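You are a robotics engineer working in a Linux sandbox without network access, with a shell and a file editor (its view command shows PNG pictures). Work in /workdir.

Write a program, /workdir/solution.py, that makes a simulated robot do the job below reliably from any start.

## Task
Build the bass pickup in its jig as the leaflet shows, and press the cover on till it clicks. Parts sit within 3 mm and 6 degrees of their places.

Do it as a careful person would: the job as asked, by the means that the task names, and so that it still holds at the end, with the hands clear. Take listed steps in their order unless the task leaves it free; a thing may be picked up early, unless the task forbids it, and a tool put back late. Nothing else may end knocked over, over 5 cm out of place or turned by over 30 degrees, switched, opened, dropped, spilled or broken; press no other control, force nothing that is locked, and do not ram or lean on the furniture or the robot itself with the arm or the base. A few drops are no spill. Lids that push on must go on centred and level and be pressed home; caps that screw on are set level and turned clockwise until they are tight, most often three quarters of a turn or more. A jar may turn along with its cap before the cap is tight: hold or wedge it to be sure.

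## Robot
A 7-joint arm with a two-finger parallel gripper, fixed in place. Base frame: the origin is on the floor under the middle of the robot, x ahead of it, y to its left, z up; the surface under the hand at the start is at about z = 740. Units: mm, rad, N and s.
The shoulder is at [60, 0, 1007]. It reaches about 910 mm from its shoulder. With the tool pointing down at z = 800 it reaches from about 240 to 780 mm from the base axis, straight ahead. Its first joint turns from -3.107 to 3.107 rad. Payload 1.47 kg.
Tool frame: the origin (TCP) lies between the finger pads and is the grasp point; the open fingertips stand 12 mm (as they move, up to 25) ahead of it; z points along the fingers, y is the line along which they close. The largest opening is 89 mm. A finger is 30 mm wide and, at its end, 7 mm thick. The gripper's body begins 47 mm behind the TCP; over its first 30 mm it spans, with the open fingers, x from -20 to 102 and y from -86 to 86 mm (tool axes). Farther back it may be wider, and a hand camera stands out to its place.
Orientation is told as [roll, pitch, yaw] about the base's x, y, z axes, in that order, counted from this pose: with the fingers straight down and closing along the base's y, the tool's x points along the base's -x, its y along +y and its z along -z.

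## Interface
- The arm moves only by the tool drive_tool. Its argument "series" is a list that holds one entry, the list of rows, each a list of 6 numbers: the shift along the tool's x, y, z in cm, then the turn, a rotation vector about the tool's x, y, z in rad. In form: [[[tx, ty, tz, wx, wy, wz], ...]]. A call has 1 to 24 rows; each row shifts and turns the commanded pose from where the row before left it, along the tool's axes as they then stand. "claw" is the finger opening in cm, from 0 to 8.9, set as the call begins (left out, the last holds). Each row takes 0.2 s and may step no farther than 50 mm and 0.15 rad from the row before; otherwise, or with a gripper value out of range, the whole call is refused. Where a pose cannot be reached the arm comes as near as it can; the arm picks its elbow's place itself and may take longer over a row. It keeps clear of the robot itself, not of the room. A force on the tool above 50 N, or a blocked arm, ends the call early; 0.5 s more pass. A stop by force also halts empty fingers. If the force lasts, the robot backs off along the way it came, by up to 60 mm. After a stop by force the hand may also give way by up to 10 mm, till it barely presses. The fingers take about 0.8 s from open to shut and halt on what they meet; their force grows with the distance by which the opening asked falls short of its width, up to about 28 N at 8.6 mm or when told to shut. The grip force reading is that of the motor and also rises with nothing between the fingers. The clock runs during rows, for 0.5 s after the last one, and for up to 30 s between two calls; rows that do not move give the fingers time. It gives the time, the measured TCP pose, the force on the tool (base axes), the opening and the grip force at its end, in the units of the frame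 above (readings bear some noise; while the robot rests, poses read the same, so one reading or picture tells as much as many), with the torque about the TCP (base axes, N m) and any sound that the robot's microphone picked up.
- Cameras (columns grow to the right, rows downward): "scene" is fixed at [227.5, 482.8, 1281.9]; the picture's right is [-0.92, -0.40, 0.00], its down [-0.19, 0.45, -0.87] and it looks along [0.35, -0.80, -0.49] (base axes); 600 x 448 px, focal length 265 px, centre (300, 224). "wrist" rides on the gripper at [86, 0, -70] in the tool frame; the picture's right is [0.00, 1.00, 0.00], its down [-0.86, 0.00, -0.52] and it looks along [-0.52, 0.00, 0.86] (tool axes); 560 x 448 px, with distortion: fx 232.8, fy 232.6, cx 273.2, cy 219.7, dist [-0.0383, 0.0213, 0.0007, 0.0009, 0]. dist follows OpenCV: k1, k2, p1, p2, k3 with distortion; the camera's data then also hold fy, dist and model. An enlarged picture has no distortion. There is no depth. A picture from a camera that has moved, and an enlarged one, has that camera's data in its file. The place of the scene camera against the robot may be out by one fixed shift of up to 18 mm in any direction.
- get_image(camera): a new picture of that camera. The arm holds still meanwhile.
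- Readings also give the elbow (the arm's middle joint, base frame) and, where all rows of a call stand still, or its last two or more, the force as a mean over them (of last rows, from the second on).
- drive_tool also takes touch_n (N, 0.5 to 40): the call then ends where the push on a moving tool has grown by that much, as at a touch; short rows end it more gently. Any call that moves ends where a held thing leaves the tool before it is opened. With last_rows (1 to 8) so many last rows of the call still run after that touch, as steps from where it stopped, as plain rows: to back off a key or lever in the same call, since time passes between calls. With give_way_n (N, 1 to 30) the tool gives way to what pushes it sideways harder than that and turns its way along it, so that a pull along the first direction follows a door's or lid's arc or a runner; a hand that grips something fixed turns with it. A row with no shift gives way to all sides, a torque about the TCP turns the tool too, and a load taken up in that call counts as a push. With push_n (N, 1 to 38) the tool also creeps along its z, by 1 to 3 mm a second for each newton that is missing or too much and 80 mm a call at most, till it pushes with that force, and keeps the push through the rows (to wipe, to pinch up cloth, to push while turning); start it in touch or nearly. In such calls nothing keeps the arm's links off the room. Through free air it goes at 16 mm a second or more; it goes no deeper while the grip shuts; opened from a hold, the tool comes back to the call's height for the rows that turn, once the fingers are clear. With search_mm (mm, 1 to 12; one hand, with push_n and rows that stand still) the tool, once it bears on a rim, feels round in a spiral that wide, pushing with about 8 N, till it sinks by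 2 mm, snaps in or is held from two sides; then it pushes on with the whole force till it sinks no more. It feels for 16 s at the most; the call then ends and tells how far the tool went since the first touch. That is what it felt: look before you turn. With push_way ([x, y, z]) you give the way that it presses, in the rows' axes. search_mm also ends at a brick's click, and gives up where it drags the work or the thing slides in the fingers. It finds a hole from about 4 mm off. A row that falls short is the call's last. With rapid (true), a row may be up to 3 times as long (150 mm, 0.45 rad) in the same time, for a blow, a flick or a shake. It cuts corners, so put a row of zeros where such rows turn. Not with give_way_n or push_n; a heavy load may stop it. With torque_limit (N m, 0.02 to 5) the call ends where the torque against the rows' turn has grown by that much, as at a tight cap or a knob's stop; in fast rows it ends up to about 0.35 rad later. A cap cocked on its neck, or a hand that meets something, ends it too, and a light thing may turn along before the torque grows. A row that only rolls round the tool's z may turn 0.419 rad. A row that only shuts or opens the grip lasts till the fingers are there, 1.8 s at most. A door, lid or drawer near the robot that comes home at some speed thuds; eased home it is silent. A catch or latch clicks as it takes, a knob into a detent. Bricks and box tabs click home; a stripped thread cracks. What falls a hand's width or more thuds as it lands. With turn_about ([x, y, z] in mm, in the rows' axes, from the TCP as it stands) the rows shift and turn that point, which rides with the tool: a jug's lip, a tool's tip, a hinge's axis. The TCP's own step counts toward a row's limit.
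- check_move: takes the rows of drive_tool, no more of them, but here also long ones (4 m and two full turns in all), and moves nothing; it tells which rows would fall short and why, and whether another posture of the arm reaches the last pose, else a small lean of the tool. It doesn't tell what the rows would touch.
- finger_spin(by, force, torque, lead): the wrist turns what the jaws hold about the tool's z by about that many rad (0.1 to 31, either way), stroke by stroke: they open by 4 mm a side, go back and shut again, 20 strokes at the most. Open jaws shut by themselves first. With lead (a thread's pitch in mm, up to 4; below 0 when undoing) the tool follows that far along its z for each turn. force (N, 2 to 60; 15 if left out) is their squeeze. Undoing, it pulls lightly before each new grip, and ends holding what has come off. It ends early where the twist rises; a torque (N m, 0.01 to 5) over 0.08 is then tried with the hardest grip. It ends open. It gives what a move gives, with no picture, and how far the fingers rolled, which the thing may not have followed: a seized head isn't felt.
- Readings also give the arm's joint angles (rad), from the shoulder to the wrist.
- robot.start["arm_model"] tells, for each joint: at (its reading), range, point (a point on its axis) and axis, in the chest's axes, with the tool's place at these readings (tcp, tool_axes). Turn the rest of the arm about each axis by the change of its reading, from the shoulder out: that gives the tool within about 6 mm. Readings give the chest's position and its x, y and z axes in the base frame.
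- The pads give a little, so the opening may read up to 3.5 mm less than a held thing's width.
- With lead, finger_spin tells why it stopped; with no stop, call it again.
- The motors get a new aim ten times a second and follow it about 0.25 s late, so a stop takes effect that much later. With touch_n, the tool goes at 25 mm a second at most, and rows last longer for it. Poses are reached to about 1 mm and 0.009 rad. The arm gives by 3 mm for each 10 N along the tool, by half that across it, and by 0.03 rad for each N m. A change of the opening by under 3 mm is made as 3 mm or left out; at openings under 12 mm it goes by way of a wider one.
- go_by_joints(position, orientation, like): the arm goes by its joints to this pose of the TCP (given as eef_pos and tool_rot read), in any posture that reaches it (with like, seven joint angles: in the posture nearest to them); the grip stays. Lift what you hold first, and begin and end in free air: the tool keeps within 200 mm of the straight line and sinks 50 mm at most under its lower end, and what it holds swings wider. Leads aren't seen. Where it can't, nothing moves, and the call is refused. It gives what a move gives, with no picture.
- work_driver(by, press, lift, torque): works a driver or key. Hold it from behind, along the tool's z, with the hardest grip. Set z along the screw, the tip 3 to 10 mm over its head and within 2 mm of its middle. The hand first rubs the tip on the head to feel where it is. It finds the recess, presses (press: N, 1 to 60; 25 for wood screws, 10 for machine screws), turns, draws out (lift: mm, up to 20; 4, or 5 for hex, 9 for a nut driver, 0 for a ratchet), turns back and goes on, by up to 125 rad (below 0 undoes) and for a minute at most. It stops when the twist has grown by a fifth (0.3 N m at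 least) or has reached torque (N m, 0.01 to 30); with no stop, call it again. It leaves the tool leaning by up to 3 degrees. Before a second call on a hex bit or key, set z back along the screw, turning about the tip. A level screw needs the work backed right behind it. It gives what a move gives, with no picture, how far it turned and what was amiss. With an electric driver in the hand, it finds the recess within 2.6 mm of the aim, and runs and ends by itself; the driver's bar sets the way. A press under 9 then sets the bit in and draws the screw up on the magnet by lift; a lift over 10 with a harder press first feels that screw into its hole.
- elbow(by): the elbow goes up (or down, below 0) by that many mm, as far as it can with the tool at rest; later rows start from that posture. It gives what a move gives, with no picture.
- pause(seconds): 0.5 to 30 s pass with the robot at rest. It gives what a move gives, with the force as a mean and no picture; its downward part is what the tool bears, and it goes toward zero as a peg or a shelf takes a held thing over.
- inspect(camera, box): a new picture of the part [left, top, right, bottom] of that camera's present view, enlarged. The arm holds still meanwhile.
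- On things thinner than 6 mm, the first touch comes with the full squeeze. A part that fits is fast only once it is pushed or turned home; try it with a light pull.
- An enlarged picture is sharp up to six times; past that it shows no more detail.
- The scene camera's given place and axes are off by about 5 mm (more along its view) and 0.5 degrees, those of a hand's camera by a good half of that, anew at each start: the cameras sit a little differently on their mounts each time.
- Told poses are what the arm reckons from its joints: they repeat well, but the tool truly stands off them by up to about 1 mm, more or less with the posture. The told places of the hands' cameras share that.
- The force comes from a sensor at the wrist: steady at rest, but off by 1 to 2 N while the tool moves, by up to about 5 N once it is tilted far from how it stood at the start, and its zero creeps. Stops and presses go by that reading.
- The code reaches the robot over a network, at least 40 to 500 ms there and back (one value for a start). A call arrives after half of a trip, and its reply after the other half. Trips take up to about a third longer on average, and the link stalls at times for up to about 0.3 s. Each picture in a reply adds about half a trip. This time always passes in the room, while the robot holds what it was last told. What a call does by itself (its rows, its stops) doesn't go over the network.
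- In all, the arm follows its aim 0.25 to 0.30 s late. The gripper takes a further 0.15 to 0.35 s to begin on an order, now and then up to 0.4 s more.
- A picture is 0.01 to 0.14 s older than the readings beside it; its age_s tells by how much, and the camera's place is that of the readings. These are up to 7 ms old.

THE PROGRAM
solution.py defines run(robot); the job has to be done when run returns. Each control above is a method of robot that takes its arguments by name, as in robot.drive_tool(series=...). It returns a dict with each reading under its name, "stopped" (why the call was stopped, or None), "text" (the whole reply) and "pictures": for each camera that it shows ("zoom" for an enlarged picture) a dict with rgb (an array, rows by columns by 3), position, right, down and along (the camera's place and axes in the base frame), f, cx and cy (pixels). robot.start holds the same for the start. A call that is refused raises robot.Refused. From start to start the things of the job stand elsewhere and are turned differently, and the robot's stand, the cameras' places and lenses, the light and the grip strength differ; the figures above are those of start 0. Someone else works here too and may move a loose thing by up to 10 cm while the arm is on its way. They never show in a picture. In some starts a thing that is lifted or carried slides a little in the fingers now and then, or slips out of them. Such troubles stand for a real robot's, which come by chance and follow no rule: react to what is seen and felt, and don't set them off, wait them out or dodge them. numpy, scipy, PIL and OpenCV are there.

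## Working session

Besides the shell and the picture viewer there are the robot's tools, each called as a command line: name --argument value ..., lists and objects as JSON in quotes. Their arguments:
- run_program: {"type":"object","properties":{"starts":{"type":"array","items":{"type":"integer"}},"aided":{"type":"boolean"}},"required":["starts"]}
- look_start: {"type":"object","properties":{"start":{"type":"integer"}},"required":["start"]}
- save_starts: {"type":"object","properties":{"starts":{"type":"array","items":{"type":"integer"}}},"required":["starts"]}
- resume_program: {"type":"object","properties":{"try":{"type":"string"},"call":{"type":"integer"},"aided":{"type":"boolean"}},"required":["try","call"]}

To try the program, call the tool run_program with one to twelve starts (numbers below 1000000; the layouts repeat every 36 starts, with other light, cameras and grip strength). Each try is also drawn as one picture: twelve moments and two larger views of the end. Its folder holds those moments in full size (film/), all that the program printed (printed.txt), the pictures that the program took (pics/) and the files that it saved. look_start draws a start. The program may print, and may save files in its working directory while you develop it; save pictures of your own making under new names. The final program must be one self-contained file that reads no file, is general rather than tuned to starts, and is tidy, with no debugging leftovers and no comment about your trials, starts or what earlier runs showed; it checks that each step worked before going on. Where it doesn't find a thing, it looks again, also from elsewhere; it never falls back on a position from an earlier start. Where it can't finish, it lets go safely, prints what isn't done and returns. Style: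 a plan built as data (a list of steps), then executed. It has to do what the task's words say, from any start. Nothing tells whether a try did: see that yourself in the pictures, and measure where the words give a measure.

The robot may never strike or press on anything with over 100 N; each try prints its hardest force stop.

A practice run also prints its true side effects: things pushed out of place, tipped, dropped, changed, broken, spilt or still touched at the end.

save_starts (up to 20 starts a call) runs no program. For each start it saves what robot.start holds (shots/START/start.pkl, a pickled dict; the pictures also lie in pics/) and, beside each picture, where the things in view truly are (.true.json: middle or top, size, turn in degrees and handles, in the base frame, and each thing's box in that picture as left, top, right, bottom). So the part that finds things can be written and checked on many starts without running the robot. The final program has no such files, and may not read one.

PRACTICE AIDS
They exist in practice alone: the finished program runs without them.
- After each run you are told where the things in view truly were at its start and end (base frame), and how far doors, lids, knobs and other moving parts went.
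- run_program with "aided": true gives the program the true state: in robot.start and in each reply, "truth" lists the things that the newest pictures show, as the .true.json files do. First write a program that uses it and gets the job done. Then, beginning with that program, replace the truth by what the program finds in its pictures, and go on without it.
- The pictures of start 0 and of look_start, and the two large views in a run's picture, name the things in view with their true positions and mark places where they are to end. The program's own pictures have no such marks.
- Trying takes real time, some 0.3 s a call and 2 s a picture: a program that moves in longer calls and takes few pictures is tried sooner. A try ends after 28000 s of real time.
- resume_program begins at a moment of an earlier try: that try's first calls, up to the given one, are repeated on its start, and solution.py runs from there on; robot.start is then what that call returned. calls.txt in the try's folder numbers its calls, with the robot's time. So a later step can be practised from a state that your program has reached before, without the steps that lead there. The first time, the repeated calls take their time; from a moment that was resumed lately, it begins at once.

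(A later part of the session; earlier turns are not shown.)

View /workdir/tmp/a.png

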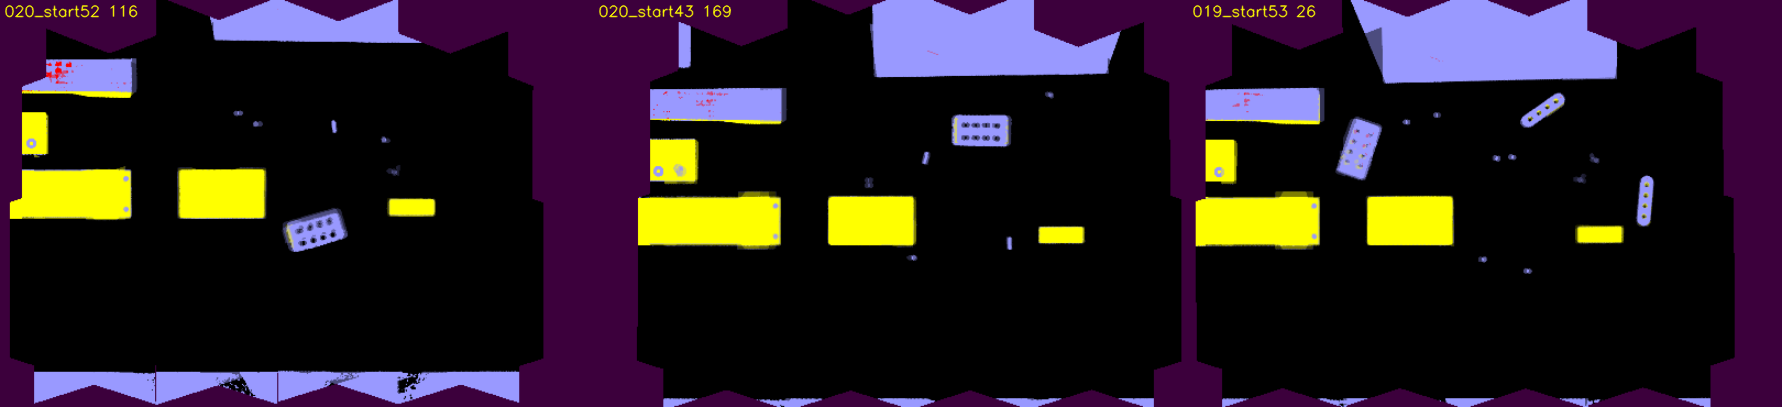

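```bash
cd /workdir && wc -l src/*.py && cat src/10_frames.py src/20_shapes.py
```

```text
   94 src/10_frames.py
  235 src/20_shapes.py
  223 src/30_vision.py
  174 src/35_finding.py
  134 src/40_hand.py
   53 src/50_calibration.py
  118 src/55_survey.py
  179 src/60_grasps.py
  167 src/70_work.py
  118 src/80_plan.py
 1495 total
"""Builds the bass pickup in its jig, step by step as the leaflet shows.

Lengths are in mm, angles in rad, forces in N. A pose is a 4 x 4 matrix.
Every thing has its origin in the middle of its underside, with x along its length.
"""
import itertools
from contextlib import suppress
from dataclasses import dataclass, field

import cv2
import numpy as np
from scipy import ndimage
from scipy.optimize import least_squares
from scipy.spatial import KDTree
from scipy.spatial.transform import Rotation

UP = np.array([0.0, 0.0, 1.0])
FINGERS_DOWN = np.diag([-1.0, 1.0, -1.0, 1.0])
SHOULDER = np.array([60.0, 0.0, 1007.0])
BENCH = 740.0


class Trouble(Exception):
    """Something did not go as planned; the step may be tried again."""


# ---------------------------------------------------------------- poses

def frame(place=(0, 0, 0), turn=(0, 0, 0)):
    pose = np.eye(4)
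    pose[:3, :3] = cv2.Rodrigues(np.array(turn, float))[0]
    pose[:3, 3] = place
    return pose


def inverse(pose):
    return np.linalg.inv(pose)


def apply(pose, points):
    return np.asarray(points, float) @ pose[:3, :3].T + pose[:3, 3]


def turn_of(pose):
    return Rotation.from_matrix(pose[:3, :3]).as_rotvec()


def shifted(pose, by):
    return frame(by) @ pose


def unit(vectors):
    return vectors / np.maximum(np.linalg.norm(vectors, axis=-1, keepdims=True), 1e-9)


def turn_between(a, b):
    """The shortest rotation vector that takes direction a to direction b."""
    axis = np.cross(a, b)
    return unit(axis) * np.arctan2(np.linalg.norm(axis), np.dot(a, b))


def heading(pose):
    return np.arctan2(pose[1, 0], pose[0, 0])


def tilt(pose):
    """How far the pose's z axis is from upright, either end up."""
    return np.arccos(min(1.0, abs(pose[2, 2])))


def tool_pose(place, yaw, lean=(0, 0, 0)):
    return frame(place, lean) @ frame(turn=yaw * UP) @ FINGERS_DOWN


def yaw_and_lean(tool):
    lean = turn_between(-UP, tool[:3, 2])
    return heading(frame(turn=-lean) @ tool @ FINGERS_DOWN), lean


def bearing(place):
    return np.arctan2(place[1] - SHOULDER[1], place[0] - SHOULDER[0])


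def twist(tool):
    """The tool's yaw against the arm's bearing. The last joint cannot pass twist 0."""
    return (yaw_and_lean(tool)[0] - bearing(tool[:3, 3])) % (2 * np.pi)


def in_reach(tool):
    """Whether the arm takes this pose with some room to spare in stretch and twist."""
    to_flange = apply(tool, (0, 0, -247)) - SHOULDER
    along = to_flange @ tool[:3, 2]
    across = np.sqrt(to_flange @ to_flange - along ** 2)
    return 200 < np.hypot(across - 76, along) < 638 and abs(twist(tool) - np.pi) < np.pi - 0.4


# ---------------------------------------------------------------- shapes

PITCH = 19.0                                # between the poles of one row
ROW = 11.75                                 # from the pickup's middle to either row
PIN = 39.5                                  # from the pickup's middle to the pins
HOLES = PITCH * np.array([-1.5, -0.5, 0.5, 1.5])
PIN_WIDTH = 3.2
RECESS_FLOOR, PLATE_TOP, COLLAR_TOP, PIN_TOP, COIL_TOP = 2.0, 4.0, 10.0, 21.5, 23.0
JIG_FLOOR, FENCE_TOP = 16.0, 19.0
CORNERS = np.array(list(itertools.product((False, True), repeat=3)))


@dataclass(eq=False)
class Shape:
    size: tuple                 # length, width and height of the body
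    colour: str
    edges: np.ndarray           # rows of: point, tangent, the normals of the two faces that meet
    extras: list = field(default_factory=list)      # boxes (low, high) that stand out of the body
    reversible: bool = False    # it is the same upside down
    round: bool = False
    hollow: bool = False
    vivid: float = 0.6          # how clearly its colour stands out from the bench at least

    def __post_init__(self):
        length, width, height = self.size
        self.middle = np.array([0, 0, height / 2])
        self.flips = [(1, 1, 1), (-1, -1, 1)] + [(1, -1, -1), (-1, 1, -1)] * self.reversible
        self.boxes = [((-length / 2, -width / 2, 0), (length / 2, width / 2, height)), *self.extras]
        self.skin = np.vstack([self.middle, *(box_skin(*box) for box in self.boxes)])
        if self.hollow:
            self.skin = self.skin[(np.abs(self.skin) > (length / 2 - 1, width / 2 - 1, height - 1)).any(1)]
        if self.round:
            radius = np.hypot(*self.skin[:, :2].T)
            self.skin[:, :2] *= np.minimum(1, width / 2 / np.maximum(radius, 1e-6))[:, None]


def box_skin(low, high, spacing=2.5):
    """Points all over the surface of a box."""
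    ticks = [np.linspace(a, b, int((b - a) / spacing) + 2) for a, b in zip(low, high)]
    points = np.stack(np.meshgrid(*ticks), -1).reshape(-1, 3)
    return points[(np.isclose(points, low) | np.isclose(points, high)).any(1)]


def straight(a, b, normal):
    """A piece of a plane contour, as rows of x, y and the outward normal."""
    count = max(3, int(np.linalg.norm(np.subtract(b, a)) / 3))
    share = (np.arange(count)[:, None] + 0.5) / count
    return np.hstack([np.multiply(a, 1 - share) + np.multiply(b, share), np.tile(normal, (count, 1))])


def arc(x, y, radius, count, start=0.0, span=2 * np.pi):
    angles = start + span * (np.arange(count) + 0.5) / count
    normals = np.column_stack([np.cos(angles), np.sin(angles)])
    return np.hstack([(x, y) + radius * normals, normals])


def four_fold(*quarter):
    """A contour's first quarter with its three mirror images."""
    return np.vstack([np.vstack(quarter) * (sx, sy, sx, sy) for sx in (1, -1) for sy in (1, -1)])


def oblong(a, b, corner=0.0):
    pieces = [straight((0, b), (a - corner, b), (0, 1))]
    if corner < b:
        pieces.append(straight((a, 0), (a, b - corner), (1, 0)))
    if corner:
        pieces.append(arc(a - corner, b - corner, corner, int(corner * 0.7), span=np.pi / 2))
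    return four_fold(*pieces)


def rim(contour, z, face=1.0, slope=0.0):
    """A contour as an edge at height z, between its wall and a face that looks up (1), down (-1)
    or is not to be told from the ground behind it (0). A slope makes that face a chamfer."""
    x, y, nx, ny = contour.T
    zero = np.zeros_like(x)
    other = unit(np.column_stack([slope * nx, slope * ny, zero + face]))
    return np.column_stack([x, y, zero + z, -ny, nx, zero, nx, ny, zero, other])


def prism(contour, top, bottom=0.0):
    return np.vstack([rim(contour, top), rim(contour, bottom, -1)])


def step(contour, *heights):
    """The edges of a low wall, which show only where the wall faces the camera."""
    return np.vstack([rim(contour, z, 0) for z in heights])


def pole_edges(radius, length, chamfer):
    flank = [(0, side * radius, z, 0, 0, 1, 1, 0, 0, 1, 0, 0)
             for side in (1, -1) for z in np.linspace(2, length - 2, 16)]
    end, shoulder = arc(0, 0, radius - chamfer, 24), arc(0, 0, radius, 24)
    ends = np.vstack([rim(end, length), rim(end, 0, -1)])
    ends[:, 6:9] = 0
    return np.vstack([flank, ends, rim(shoulder, length - chamfer, 1, 1), rim(shoulder, chamfer, -1, 1)])


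def grid(xs, ys):
    return list(itertools.product(xs, ys))


INWARD = (1, 1, -1, -1)
SHAPES = {
    "jig": Shape(
        (149, 83, JIG_FLOOR), "grey",
        np.vstack([
            rim(oblong(74.3, 41.3), JIG_FLOOR - 0.2),
            rim(four_fold(arc(66.2, 28, 4.2, 12)), JIG_FLOOR + 0.2),
            step(four_fold(straight((50.5, 0), (50.5, 26), (-1, 0)), straight((56, 0), (56, 27), (1, 0)),
                           straight((21, 27.5), (49, 27.5), (0, -1)), straight((21, 33), (50, 33), (0, 1)),
                           straight((20, 28), (20, 32.5), (-1, 0))), JIG_FLOOR, FENCE_TOP)]),
        [((20, -33, JIG_FLOOR), (56, 33, FENCE_TOP)), ((-56, -33, JIG_FLOOR), (-20, 33, FENCE_TOP))]),
    "plate": Shape(
        (100, 54, PLATE_TOP), "red",
        np.vstack([
            prism(oblong(50, 27, 5.2), PLATE_TOP),
            step(oblong(36.5, 6.5) * INWARD, PLATE_TOP, RECESS_FLOOR),
            rim(four_fold(arc(PIN, ROW, 3.2, 16)), COLLAR_TOP),
            rim(four_fold(arc(PIN, ROW, 0.6, 6)), PIN_TOP)]),
        [((x - 2, y - 2, PLATE_TOP), (x + 2, y + 2, PIN_TOP)) for x, y in grid((-PIN, PIN), (-ROW, ROW))]),
    "magnet": Shape((72, 12, 8), "grey", prism(oblong(35.9, 5.9), 7.9), reversible=True, vivid=0.8),
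    "coil": Shape(
        (90.5, 22.5, 13), "grey",
        np.vstack([prism(oblong(45.25, 11.25, 11.25), 13),
                   *(rim(arc(x, 0, 5.15, 16), 13) for x in HOLES),
                   *(rim(arc(x, 0, 2.1, 10), 13) for x in (-PIN, PIN))]),
        reversible=True),
    "cover": Shape(
        (98.5, 52.5, 22), "grey",
        np.vstack([prism(oblong(49.25, 26.25, 6.25), 22),
                   *(rim(arc(x, y, 5.6, 16), 22) for x, y in grid(HOLES, (-ROW, ROW)))]),
        hollow=True),
    "pole": Shape((9.5, 9.5, 22.7), "grey", pole_edges(4.75, 22.7, 1.0), reversible=True, round=True, vivid=0.96),
    "stand": Shape((152, 84, 17), "wood", prism(oblong(75.7, 41.7), 16.8)),
    "rest": Shape((80, 28, 10), "wood", prism(oblong(39.7, 13.7), 9.8)),
}


@dataclass(eq=False)
class Thing:
    kind: str
    pose: np.ndarray
    placed: bool = False

    @property
    def shape(self):
        return SHAPES[self.kind]

    @property
    def centre(self):
        return apply(self.pose, self.shape.middle)

    def skin(self):
        return apply(self.pose, self.shape.skin)

    def boxes(self):
        return [(self.pose, *box) for box in self.shape.boxes]

    def attitude(self):
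        """The pose of its middle with the axes renamed so that z is nearest to upright, and its size along them."""
        axes, size = self.pose[:3, :3], np.array(self.shape.size)
        if self.shape.round and tilt(self.pose) > 1.1:
            side = unit(np.cross(UP, axes[:, 2]))
            axes, size = np.column_stack([axes[:, 2], side, np.cross(axes[:, 2], side)]), size[::-1]
        elif not self.shape.round and abs(axes[2, 1]) > abs(axes[2, 2]):
            axes, size = axes[:, (0, 2, 1)] * (1, -1, 1), size[[0, 2, 1]]
        pose = frame(self.centre)
        pose[:3, :3] = axes if axes[2, 2] > 0 else axes * (1, -1, -1)
        return pose, size

    def levelled(self):
        """The same thing, turned about its middle onto its nearest side."""
        turn = turn_between(self.attitude()[0][:3, 2], UP)
        return Thing(self.kind, frame(self.centre, turn) @ frame(-self.centre) @ self.pose)


def boxes_of(things):
    return [box for thing in things for box in thing.boxes()]


def corners(boxes):
    return np.vstack([apply(pose, np.where(CORNERS, high, low)) for pose, low, high in boxes])


def box_distance(points, boxes):
    """From each point to the nearest of the boxes (pose, low, high); below 0 inside."""
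    nearest = np.full(len(points), np.inf)
    for pose, low, high in boxes:
        local = (points - pose[:3, 3]) @ pose[:3, :3]
        beyond = np.maximum(low - local, local - high)
        distance = np.linalg.norm(np.maximum(beyond, 0), axis=1) + np.minimum(beyond.max(1), 0)
        nearest = np.minimum(nearest, distance)
    return nearest


def on_top(places, boxes, below=np.inf):
    """The places (x, y) with the height of the bench or of the highest box there that ends below that height."""
    heights = np.full(len(places), BENCH)
    for box in boxes:
        top = corners([box])[:, 2].max()
        if top < below:
            under = box_distance(np.column_stack([places, np.full(len(places), top - 1.5)]), [box]) < -1
            heights[under] = np.maximum(heights[under], top)
    return np.column_stack([places, heights])


def fingertip(opening):
    """How far the fingertips stand ahead of the TCP. The fingers swing on 55 mm links."""
    return np.sqrt(55.0 ** 2 - (opening / 2 - 9.0) ** 2) - 29.9


def finger_boxes(tool, opening, shut=None):
    """Both fingers, with all the room that they sweep between the two openings."""
    shut = opening if shut is None else shut
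    tip, inner, outer = max(fingertip(opening), fingertip(shut)), shut / 2, opening / 2
    boxes = []
    for mirror in (tool, tool @ frame(turn=np.pi * UP)):
        boxes += [(mirror, (-15, inner, -60), (15, outer + 7, tip)),
                  (mirror, (-9, inner + 2, -60), (9, outer + 14, tip - 17)),
                  (mirror, (-18, inner + 2, -60), (18, outer + 27, tip - 45))]
    return boxes


def lowest(boxes):
    return corners(boxes)[:, 2].min()


def body_boxes(tool):
    """The gripper's body, its camera and the wrist."""
    return [(tool, (-22, -72, -80), (22, 72, -45)),
            (tool, (-56, -60, -160), (40, 60, -75)),
            (tool, (20, -25, -110), (106, 25, -56)),
            (tool, (-55, -55, -300), (55, 55, -150))]
```

```bash
cd /workdir && cat src/30_vision.py src/35_finding.py
```

```text
# ---------------------------------------------------------------- pictures

DIRECTIONS = 12
LEVEL = (20, 20, 0.05, 0.002, 0.002, 0.3)       # how far a fit may shift and turn a thing
ANYHOW = (10, 10, 10, 0.2, 0.2, 0.2)


def camera_pose(picture):
    axes = np.column_stack([picture["right"], picture["down"], picture["along"]])
    return frame(picture["position"], Rotation.from_matrix(axes).as_rotvec())


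@dataclass
class Camera:
    """What is known of the hand camera."""
    mount: np.ndarray                   # its pose in the tool frame
    bench_tint: np.ndarray = None       # the bench's colour as it sees it


class View:
    """An enlarged picture of the hand camera, with the pose of the tool that took it."""

    def __init__(self, picture, tool, opening, camera):
        self.rgb, self.tool, self.camera = picture["rgb"], tool, camera
        self.focus, self.axis = picture["f"], np.array([picture["cx"], picture["cy"]])
        self.limit = np.array(self.rgb.shape[1::-1]) - 1
        self.fingers = finger_boxes(tool, opening)
        self.smooth = cv2.GaussianBlur(self.rgb.astype(np.float32), (0, 0), 0.8)
        grain = np.median(np.linalg.norm(self.smooth[2:] - self.smooth[:-2], axis=2)) / 2
        self.faint = max(1.0, 2.5 * grain)      # grey levels per pixel that still count as an edge
        self.maps = {}

    @property
    def pose(self):
        return self.tool @ self.camera.mount

    @property
    def eye(self):
        return self.pose[:3, 3]

    def project(self, points):
        pose = self.pose
        local = (points - pose[:3, 3]) @ pose[:3, :3]
        return self.axis + self.focus * local[..., :2] / np.maximum(local[..., 2:], 1.0)

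    def rays(self, pixels):
        local = np.concatenate([(pixels - self.axis) / self.focus, np.ones_like(pixels[..., :1])], -1)
        return unit(local @ self.pose[:3, :3].T)

    def at_height(self, pixels, z):
        rays = self.rays(pixels)
        return self.eye + rays * (z - self.eye[2]) / rays[..., 2:]

    def inside(self, pixels, margin=0):
        return ((pixels >= margin) & (pixels <= self.limit - margin)).all(-1)

    def sample(self, image, pixels, *layer):
        u, v = np.moveaxis(np.clip(np.rint(pixels), 0, self.limit).astype(int), -1, 0)
        return image[(*layer, v, u)]

    def scale(self, place):
        """Pixels per mm at that place."""
        return self.focus / np.linalg.norm(place - self.eye)

    def hidden(self, points, boxes):
        """Which points lie behind one of the boxes."""
        hidden = np.zeros(points.shape[:-1], bool)
        u, v = np.moveaxis(self.project(points), -1, 0).copy()
        for (pose, low, high), (left, top), (right, bottom) in self.in_sight(boxes):
            near = (u > left) & (u < right) & (v > top) & (v < bottom)
            eye = (self.eye - pose[:3, 3]) @ pose[:3, :3]
            way = pose[:3, :3].T @ (points[near] - self.eye).T + 1e-9
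            a, b = (low - eye)[:, None] / way, (high - eye)[:, None] / way
            enter, leave = np.minimum(a, b).max(0), np.maximum(a, b).min(0)
            hidden[near] |= (enter < leave) & (leave > 0) & (enter < 0.992)
        return hidden

    def in_sight(self, boxes):
        """The boxes that show in the picture, each with its least and greatest pixel."""
        pixels = self.project(corners(boxes)).reshape(-1, 8, 2) if boxes else ()
        return [(box, ends.min(0), ends.max(0)) for box, ends in zip(boxes, pixels)
                if (ends.max(0) > 0).all() and (ends.min(0) < self.limit).all()]

    def tint(self):
        """Log red and log blue over green, which shade hardly changes."""
        log = np.log(cv2.GaussianBlur(self.smooth, (0, 0), 1.0) + 8)
        return log[..., ::2] - log[..., 1:2]

    def mask(self, colour):
        if colour not in self.maps:
            red, blue = np.moveaxis(self.tint() - self.camera.bench_tint, -1, 0)
            wood = (red > 0.16) & (blue < -0.13) & (red < 0.3 - 0.8 * blue)
            plate = (red > 0.45) & ~wood
            grey = (red + 0.6 * blue > 0.085) & ~wood & ~plate
            other = wood | plate | grey
            self.maps.update(wood=wood, red=plate, grey=grey, other=other, bench=~other)
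        return self.maps[colour]

    def edge_map(self, reach):
        """For each direction, how plain an edge across it lies within reach pixels."""
        if reach not in self.maps:
            gx, gy = (cv2.Sobel(self.smooth, -1, *order, scale=1 / 8) for order in ((1, 0), (0, 1)))
            xx, xy, yy = (cv2.GaussianBlur((a * b).sum(2), (0, 0), 0.8) for a, b in ((gx, gx), (gx, gy), (gy, gy)))
            strength = np.sqrt(np.hypot(xx - yy, 2 * xy))
            plain = np.clip((strength - 0.5 * self.faint) / (strength + 1.5 * self.faint), 0, 1)
            plain *= (strength / np.maximum(cv2.dilate(strength, np.ones((3, 3))), 1e-6)) ** 2
            doubled = np.arctan2(2 * xy, xx - yy)
            disc = cv2.getStructuringElement(cv2.MORPH_ELLIPSE, (2 * reach + 1,) * 2)
            layers = []
            for angle in np.arange(DIRECTIONS) * 2 * np.pi / DIRECTIONS:
                layer = cv2.dilate(plain * np.maximum(np.cos(doubled - angle), 0) ** 3, disc)
                layers.append(np.uint8(255 * cv2.GaussianBlur(layer, (0, 0), 0.3 + reach / 2)))
            self.maps[reach] = np.array(layers)
        return self.maps[reach]

    def outline(self, shape, poses, thin=1):
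        """The shape's edge points at these poses: places, pixels, normals in the picture, and which face the camera."""
        edges, axes, origins = shape.edges[::thin], poses[:, :3, :3], poses[:, None, :3, 3]
        if shape.round:
            side = unit(np.cross(axes[..., 2], self.eye - origins[:, 0]))
            axes = np.stack([np.cross(side, axes[..., 2]), side, axes[..., 2]], -1)
        points, tangents, wall, face = (edges[:, i:i + 3] @ axes.transpose(0, 2, 1) for i in (0, 3, 6, 9))
        points = points + origins
        pixels = self.project(points)
        along = unit(self.project(points + 0.1 * tangents) - pixels)
        to_eye = unit(self.eye - points)
        facing = np.maximum((wall * to_eye).sum(-1), (face * to_eye).sum(-1)) > 0.12
        return points, pixels, along[..., ::-1] * (-1, 1), facing & self.inside(pixels, 4)

    def nearest_edges(self, pixels, normals, spread):
        """For each pixel, the way along its normal to the likeliest edge, and how plain that is."""
        steps = np.arange(-int(2.5 * spread) - 2, int(2.5 * spread) + 2.1, 0.5)
        across = pixels[:, None] + steps[:, None] * normals[:, None]
        along = normals[:, None, ::-1] * (-1, 1)
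        colours = sum(cv2.remap(self.smooth, np.float32(across + k * along), None, cv2.INTER_LINEAR,
                                borderMode=cv2.BORDER_REPLICATE) for k in (-1.5, 0, 1.5)) / 3
        slope = np.linalg.norm(colours[:, 4:] - colours[:, :-4], axis=2) / 2
        before, here, after = slope[:, :-2], slope[:, 1:-1], slope[:, 2:]
        plain = np.clip((here - 0.5 * self.faint) / (here + 1.5 * self.faint), 0, 1) * (here >= before) * (here > after)
        rows, best = np.arange(len(pixels)), (plain * np.exp(-0.5 * (steps[3:-3] / spread) ** 2)).argmax(1)
        before, here, after = before[rows, best], here[rows, best], after[rows, best]
        between = np.clip(0.25 * (before - after) / np.minimum(before - 2 * here + after, -1e-6), -0.5, 0.5)
        return steps[3:-3][best] + between, plain[rows, best]


def rate(shape, poses, view, tolerance, boxes=()):
    """For many poses at once, how much of the shape's outline has an edge within the tolerance (mm)."""
    edges = view.edge_map(max(1, round(tolerance * view.scale(poses[0, :3, 3]))))
    found, sought = [], []
    for first in range(0, len(poses), 4000):
        points, pixels, normals, shown = view.outline(shape, poses[first:first + 4000], max(1, len(shape.edges) // 70))
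        shown &= ~view.hidden(points, boxes)
        direction = np.rint(np.arctan2(normals[..., 1], normals[..., 0]) / np.pi * DIRECTIONS).astype(int)
        found.extend((view.sample(edges, pixels, direction % DIRECTIONS) * shown).sum(1) / 255)
        sought.extend(shown.sum(1))
    return found / np.maximum(sought, max(1, 0.6 * max(sought)))


def pulls(shape, pose, view, spread, boxes, axes):
    """For each point of the outline that shows: how it moves across itself as the shape shifts along and turns about
    the axes, how far off its edge lies, what weight that has, and whether the edge counts as found."""
    points, pixels, normals, shown = (a[0] for a in view.outline(shape, pose[None]))
    shown &= ~view.hidden(points, boxes)
    if not shown.any():
        return np.empty((0, 9))
    points, pixels, normals = points[shown], pixels[shown], normals[shown]
    centre = apply(pose, shape.middle)
    scale = view.scale(centre)
    width = max(1.2, spread * scale)
    ways, plain = view.nearest_edges(pixels, normals, width)
    by_shift = np.column_stack([((view.project(points + 0.01 * a) - pixels) * normals).sum(1) * 100 for a in axes.T])
    weights = plain / (1 + (1.5 * ways / width) ** 2) ** 2 / width
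    found = np.clip(3 * plain - 0.5, 0, 1) * np.exp(-0.5 * (ways / max(1.0, 0.2 * scale)) ** 2)
    return np.column_stack([by_shift, np.cross((points - centre) @ axes, by_shift), ways, weights, found])


def fit(shape, pose, views, slack, search=1.5, boxes=(), axes=None):
    """Draws the shape onto the edges within about search mm. The slack tells how far it is likely to
    shift along and turn about the axes. Gives the pose and the share of the outline that was found."""
    axes = np.eye(3) if axes is None else axes[:3, :3]
    stiffness = np.diag(1 / np.square(slack))
    start, centre, change = pose, apply(pose, shape.middle), np.zeros(6)
    screens = {view: [box for box, _, _ in view.in_sight([*view.fingers, *boxes])] for view in views}
    for spread in search * 0.65 ** np.arange(9):
        rows = np.vstack([pulls(shape, pose, view, spread, screens[view], axes) for view in views])
        if len(rows) < 8:
            return start, 0.0
        slopes, (ways, weights, found) = rows[:, :6], rows[:, 6:].T
        change += np.linalg.solve(stiffness + slopes.T @ (slopes * weights[:, None]),
                                  slopes.T @ (ways * weights) - stiffness @ change)
        pose = frame(centre + axes @ change[:3], axes @ change[3:]) @ frame(-centre) @ start
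    return pose, found.sum() / max(len(found), 0.25 * len(shape.edges) * len(views))


def variations(pose, about, **ranges):
    """The pose, shifted along (x, y, z) and turned about (rx, ry, rz) the axes of another in every combination."""
    steps = np.array(list(itertools.product(*(ranges.get(k, [0.0]) for k in ("x", "y", "z", "rx", "ry", "rz")))))
    moves = np.tile(np.eye(4), (len(steps), 1, 1))
    moves[:, :3, 3], moves[:, :3, :3] = steps[:, :3], Rotation.from_rotvec(steps[:, 3:]).as_matrix()
    return about @ moves @ inverse(about) @ pose


def span(limit, spacing):
    return spacing * np.arange(-round(limit / spacing), round(limit / spacing) + 1)


def ranked(fits):
    return sorted(fits, key=lambda f: -f[1])


def best_fits(shape, poses, view, slack, tolerance, boxes=(), axes=None, tries=3):
    """Rates the poses and fits the best few that differ. Gives those fits, the best first."""
    rating = rate(shape, poses, view, tolerance, boxes)
    ends = np.array([[-shape.size[0] / 2, 0, 0, 1], [shape.size[0] / 2, 0, 0, 1], [0, 0, shape.size[2], 1]])
    marks = (poses @ (ends * (not shape.round, 1, 1, 1)).T).reshape(len(poses), -1)
    fits = []
    for _ in range(min(tries, len(poses))):
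        best = rating.argmax()
        fits.append(fit(shape, poses[best], [view], slack, tolerance, boxes, axes))
        rating[np.abs(marks - marks[best]).max(1) < 2 * tolerance] = -1
    return ranked(fits)


# ---------------------------------------------------------------- finding things

CELL = 2.0
CELLS = np.stack(np.meshgrid(np.arange(220, 960, CELL), np.arange(-540, 540, CELL), indexing="ij"), -1)
PLAIN, LIKELY = 0.8, 0.62       # shares of the outline


def turns(rolls=(0,), pitches=(0,), yaws=(0,)):
    return Rotation.from_euler("xyz", list(itertools.product(rolls, pitches, yaws))).as_matrix()


def resting(shape, places, axes):
    """Poses with each of the axes, with the shape's middle over each of the places and its lowest point level with it."""
    origins = -axes @ shape.middle
    origins[:, 2] = -(axes[:, 2] @ shape.skin.T).min(1)
    poses = np.tile(np.eye(4), (len(places), len(axes), 1, 1))
    poses[..., :3, :3], poses[..., :3, 3] = axes, origins + np.array(places)[:, None]
    return poses.reshape(-1, 4, 4)


def around(place, reach, spacing):
    return np.array(grid(span(reach, spacing), span(reach, spacing))) + place[:2]


def gap_under(thing, boxes):
    skin = thing.skin()
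    return (skin - on_top(skin[:, :2], boxes, thing.centre[2]))[:, 2].min()


def can_rest(thing, boxes):
    """Whether the thing is neither in the air nor inside something. A pole that leans needs something to lean on."""
    nearest = box_distance(thing.skin(), boxes).min()
    propped = not thing.shape.round or tilt(thing.attitude()[0]) < 0.1 or nearest < 2
    return propped and nearest > -3.5 and min(nearest, abs(thing.skin()[:, 2].min() - BENCH)) < (3 if thing.shape.round else 12)


def settle(thing, views, boxes):
    """Pictures tell little about distance and slight tilts, so a thing that nearly rests or is nearly level is taken to be so."""
    level = tilt(thing.attitude()[0]) < (0.15 if thing.shape.round else 0.055)
    thing = thing.levelled() if level else thing
    gap, ray = gap_under(thing, boxes), thing.centre - views[0].eye
    if abs(gap) < 6:
        thing = Thing(thing.kind, shifted(thing.pose, -gap * ray / ray[2]))
    pose, share = fit(thing.shape, thing.pose, views, LEVEL if level else (3, 3, 0.3, 0.03, 0.03, 0.05), 0.8, boxes)
    return pose, share * can_rest(Thing(thing.kind, pose), boxes)


def agreement(thing, views, boxes):
    """How well the thing fits the views on average, allowing for the arm's small error in each."""
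    return np.mean([fit(thing.shape, thing.pose, [view], (1, 1, 1, 0.01, 0.01, 0.01), 0.8, boxes)[1] for view in views])


def search(kind, places, view, boxes, yaw=None):
    """Fits of a thing that stands, leans or lies on one of the places, perhaps near a known yaw, the best first."""
    shape = SHAPES[kind]
    if shape.round:
        ways = [turns(), turns((0,), (np.pi / 2,), span(1.5, 0.17))]
        if len(places) < 500:
            ways.append(turns((0,), (0.25, 0.5, 0.75, 1.0, 1.3), span(3.0, 0.33)))
    elif yaw is None:
        ways = [turns((roll,), (0,), span(np.pi / 2, 0.06)) for roll in (0, np.pi / 2)[:1 + shape.reversible]]
    else:
        ways = [turns(span(0.3, 0.1), span(0.28, 0.07), yaw + span(0.1, 0.05))]
    fits, tolerance = [], 1.5 if shape.round else 2.5
    for way in ways:
        tries = min(60, 3 + len(places) * len(way) // (2000 if yaw is None else 8000))
        fits += best_fits(shape, resting(shape, places, way), view, ANYHOW, tolerance, boxes, tries=tries)[:2 + tries // 6]
    return ranked(settle(Thing(kind, pose), [view], boxes) for pose, _ in fits)


def confirm(thing, views, boxes):
    """The one pose near the thing's that fits all the views best, and how well."""
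    poses = [thing.pose, *(locate(thing, view, boxes)[0] for view in views[1:])]
    fits = [Thing(thing.kind, fit(thing.shape, pose, views, ANYHOW, 2.0, boxes)[0]) for pose in poses]
    pose, share = ranked(settle(fitted, views, boxes) for fitted in fits)[0]
    return pose, share and agreement(Thing(thing.kind, pose), views, boxes)


def locate(thing, view, boxes, may_lean=True):
    """Fits a thing near its present pose: level, unless a leaning one fits clearly better."""
    shape, level = thing.shape, thing.levelled()
    guesses = variations(shifted(level.pose, -gap_under(level, boxes) * UP), frame(thing.centre),
                         x=span(4, 1), y=span(4, 1), rz=span(0.08, 0.027))
    pose, share = best_fits(shape, guesses, view, LEVEL, 1.3, boxes, tries=2)[0]
    if share < PLAIN and may_lean:
        places = around(thing.centre, 10, 2 if shape.round else 3)
        places = np.column_stack([places, np.full(len(places), thing.skin()[:, 2].min())])
        as_it_was = Thing(thing.kind, fit(shape, thing.pose, [view], ANYHOW, 2.5, boxes)[0])
        other = ranked([settle(as_it_was, [view], boxes), *search(thing.kind, places, view, boxes, heading(pose))])[0]
        if other[1] > share + 0.08:
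            return other
    return pose, share


class Ground:
    """The bench as seen from above, put together from several views."""

    def __init__(self, views, known=()):
        self.views, self.known = views, []
        self.open = [np.ones(view.rgb.shape[:2], np.uint8) for view in views]     # pixels that no known thing covers
        self.unseen = self.shows(10, "bench", "other").sum(0) < 0.9
        for thing in known:
            self.add(thing)

    def add(self, thing):
        self.known.append(thing)
        for view, pixels in zip(self.views, self.open):
            for pose, low, high in thing.boxes():
                outline = view.project(corners([(pose, np.subtract(low, (2, 2, 0)), np.add(high, (2, 2, 1)))]))
                cv2.fillConvexPoly(pixels, cv2.convexHull(np.int32(np.rint(outline))), 0)

    def shows(self, height, *colours):
        """For each colour and cell, the share of the views that show it at that height over the bench."""
        counts, seen = np.zeros((len(colours), *CELLS.shape[:2]), np.float32), 0
        cells = np.array(grid((0, 50), (0, 50)))
        places = np.column_stack([CELLS[0, 0] + CELL * cells[:, ::-1], np.full(4, BENCH + height)])
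        for view, pixels in zip(self.views, self.open):
            local = apply(inverse(view.pose), places)
            warp = cv2.getPerspectiveTransform(np.float32(cells), np.float32(view.axis + view.focus * local[:, :2] / local[:, 2:]))
            layers = [cv2.warpPerspective(np.float32(layer), warp, CELLS.shape[1::-1], flags=cv2.WARP_INVERSE_MAP | cv2.INTER_LINEAR)
                      for layer in (pixels, *(pixels * view.mask(colour) for colour in colours))]
            seen, counts = seen + layers[0], counts + layers[1:]
        return counts / np.maximum(seen, 0.9)

    def guesses(self, kind, count, least):
        """Level poses where the kind's colour has about its outline, the best first."""
        shape = SHAPES[kind]
        half = np.array(shape.size[:2]) / 2
        inner, outer = self.shows(shape.size[2], shape.colour, "other") ** 2
        ticks = span(np.hypot(*half) + 7, CELL)
        offsets = np.stack(np.meshgrid(ticks, ticks, indexing="ij"), -1)
        yaws, scores = [0.0] if shape.round else np.arange(0, np.pi, 0.1), []
        for yaw in yaws:
            local = offsets @ frame(turn=yaw * UP)[:2, :2]
            beyond = np.linalg.norm(local, axis=2) - half[0] if shape.round else (np.abs(local) - half).max(2)
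            body, ring = np.float32(beyond < -1), np.float32(abs(beyond - 4.5) < 2.5)
            scores.append(cv2.filter2D(inner, -1, body / body.sum()) - 0.8 * cv2.filter2D(outer + self.unseen, -1, ring / ring.sum()))
        score, way = np.max(scores, 0), np.argmax(scores, 0)
        for _ in range(count):
            best = np.unravel_index(score.argmax(), score.shape)
            if score[best] < least:
                return
            yield Thing(kind, frame((*CELLS[best], BENCH), yaws[way[best]] * UP))
            score[np.linalg.norm(CELLS - CELLS[best], axis=2) < max(half[1], 8)] = 0

    def best_views(self, thing):
        """The two nearest of the views that show most of the thing."""
        shares = {view: view.inside(view.project(thing.skin()[::5]), 4).mean() for view in self.views}
        views = sorted(self.views, key=lambda view: 0.2 / view.scale(thing.centre) - shares[view])
        return [view for view in views[:2] if shares[view] > 0.3]

    def find(self, kind, count):
        """Adds up to that many things of the kind, if they are plain to see."""
        shape = SHAPES[kind]
        for thing in self.guesses(kind, count + 3, shape.vivid):
            same = [other for other in self.known if other.kind == kind]
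            views = self.best_views(thing)
            if count and views and box_distance(thing.centre[None], boxes_of(same))[0] > 3:
                may_lean = shape.colour != "wood" and not shape.round
                thing.pose, share = ranked(locate(thing, view, boxes_of(self.known), may_lean) for view in views)[0]
                note("guess", views[0], [thing], share)
                if share > (0.45 if shape.round else 0.7):
                    self.add(thing)
                    count -= 1

    def remainder(self):
        """The cells of large unknown things or out of sight, and those of each small unknown thing."""
        other = np.maximum(*(self.shows(height, "other")[0] for height in (6, 18))) > 0.6
        patches, count = ndimage.label(ndimage.binary_opening(other, np.ones((2, 2))) | self.unseen, np.ones((3, 3)))
        areas = np.bincount(patches.ravel()) * CELL ** 2
        small = [i for i in np.argsort(-areas) if i and 30 < areas[i] < 3000 and not self.unseen[patches == i].any()]
        return (areas[patches] > 30) & (patches > 0) & ~np.isin(patches, small), [patches == i for i in small]
```

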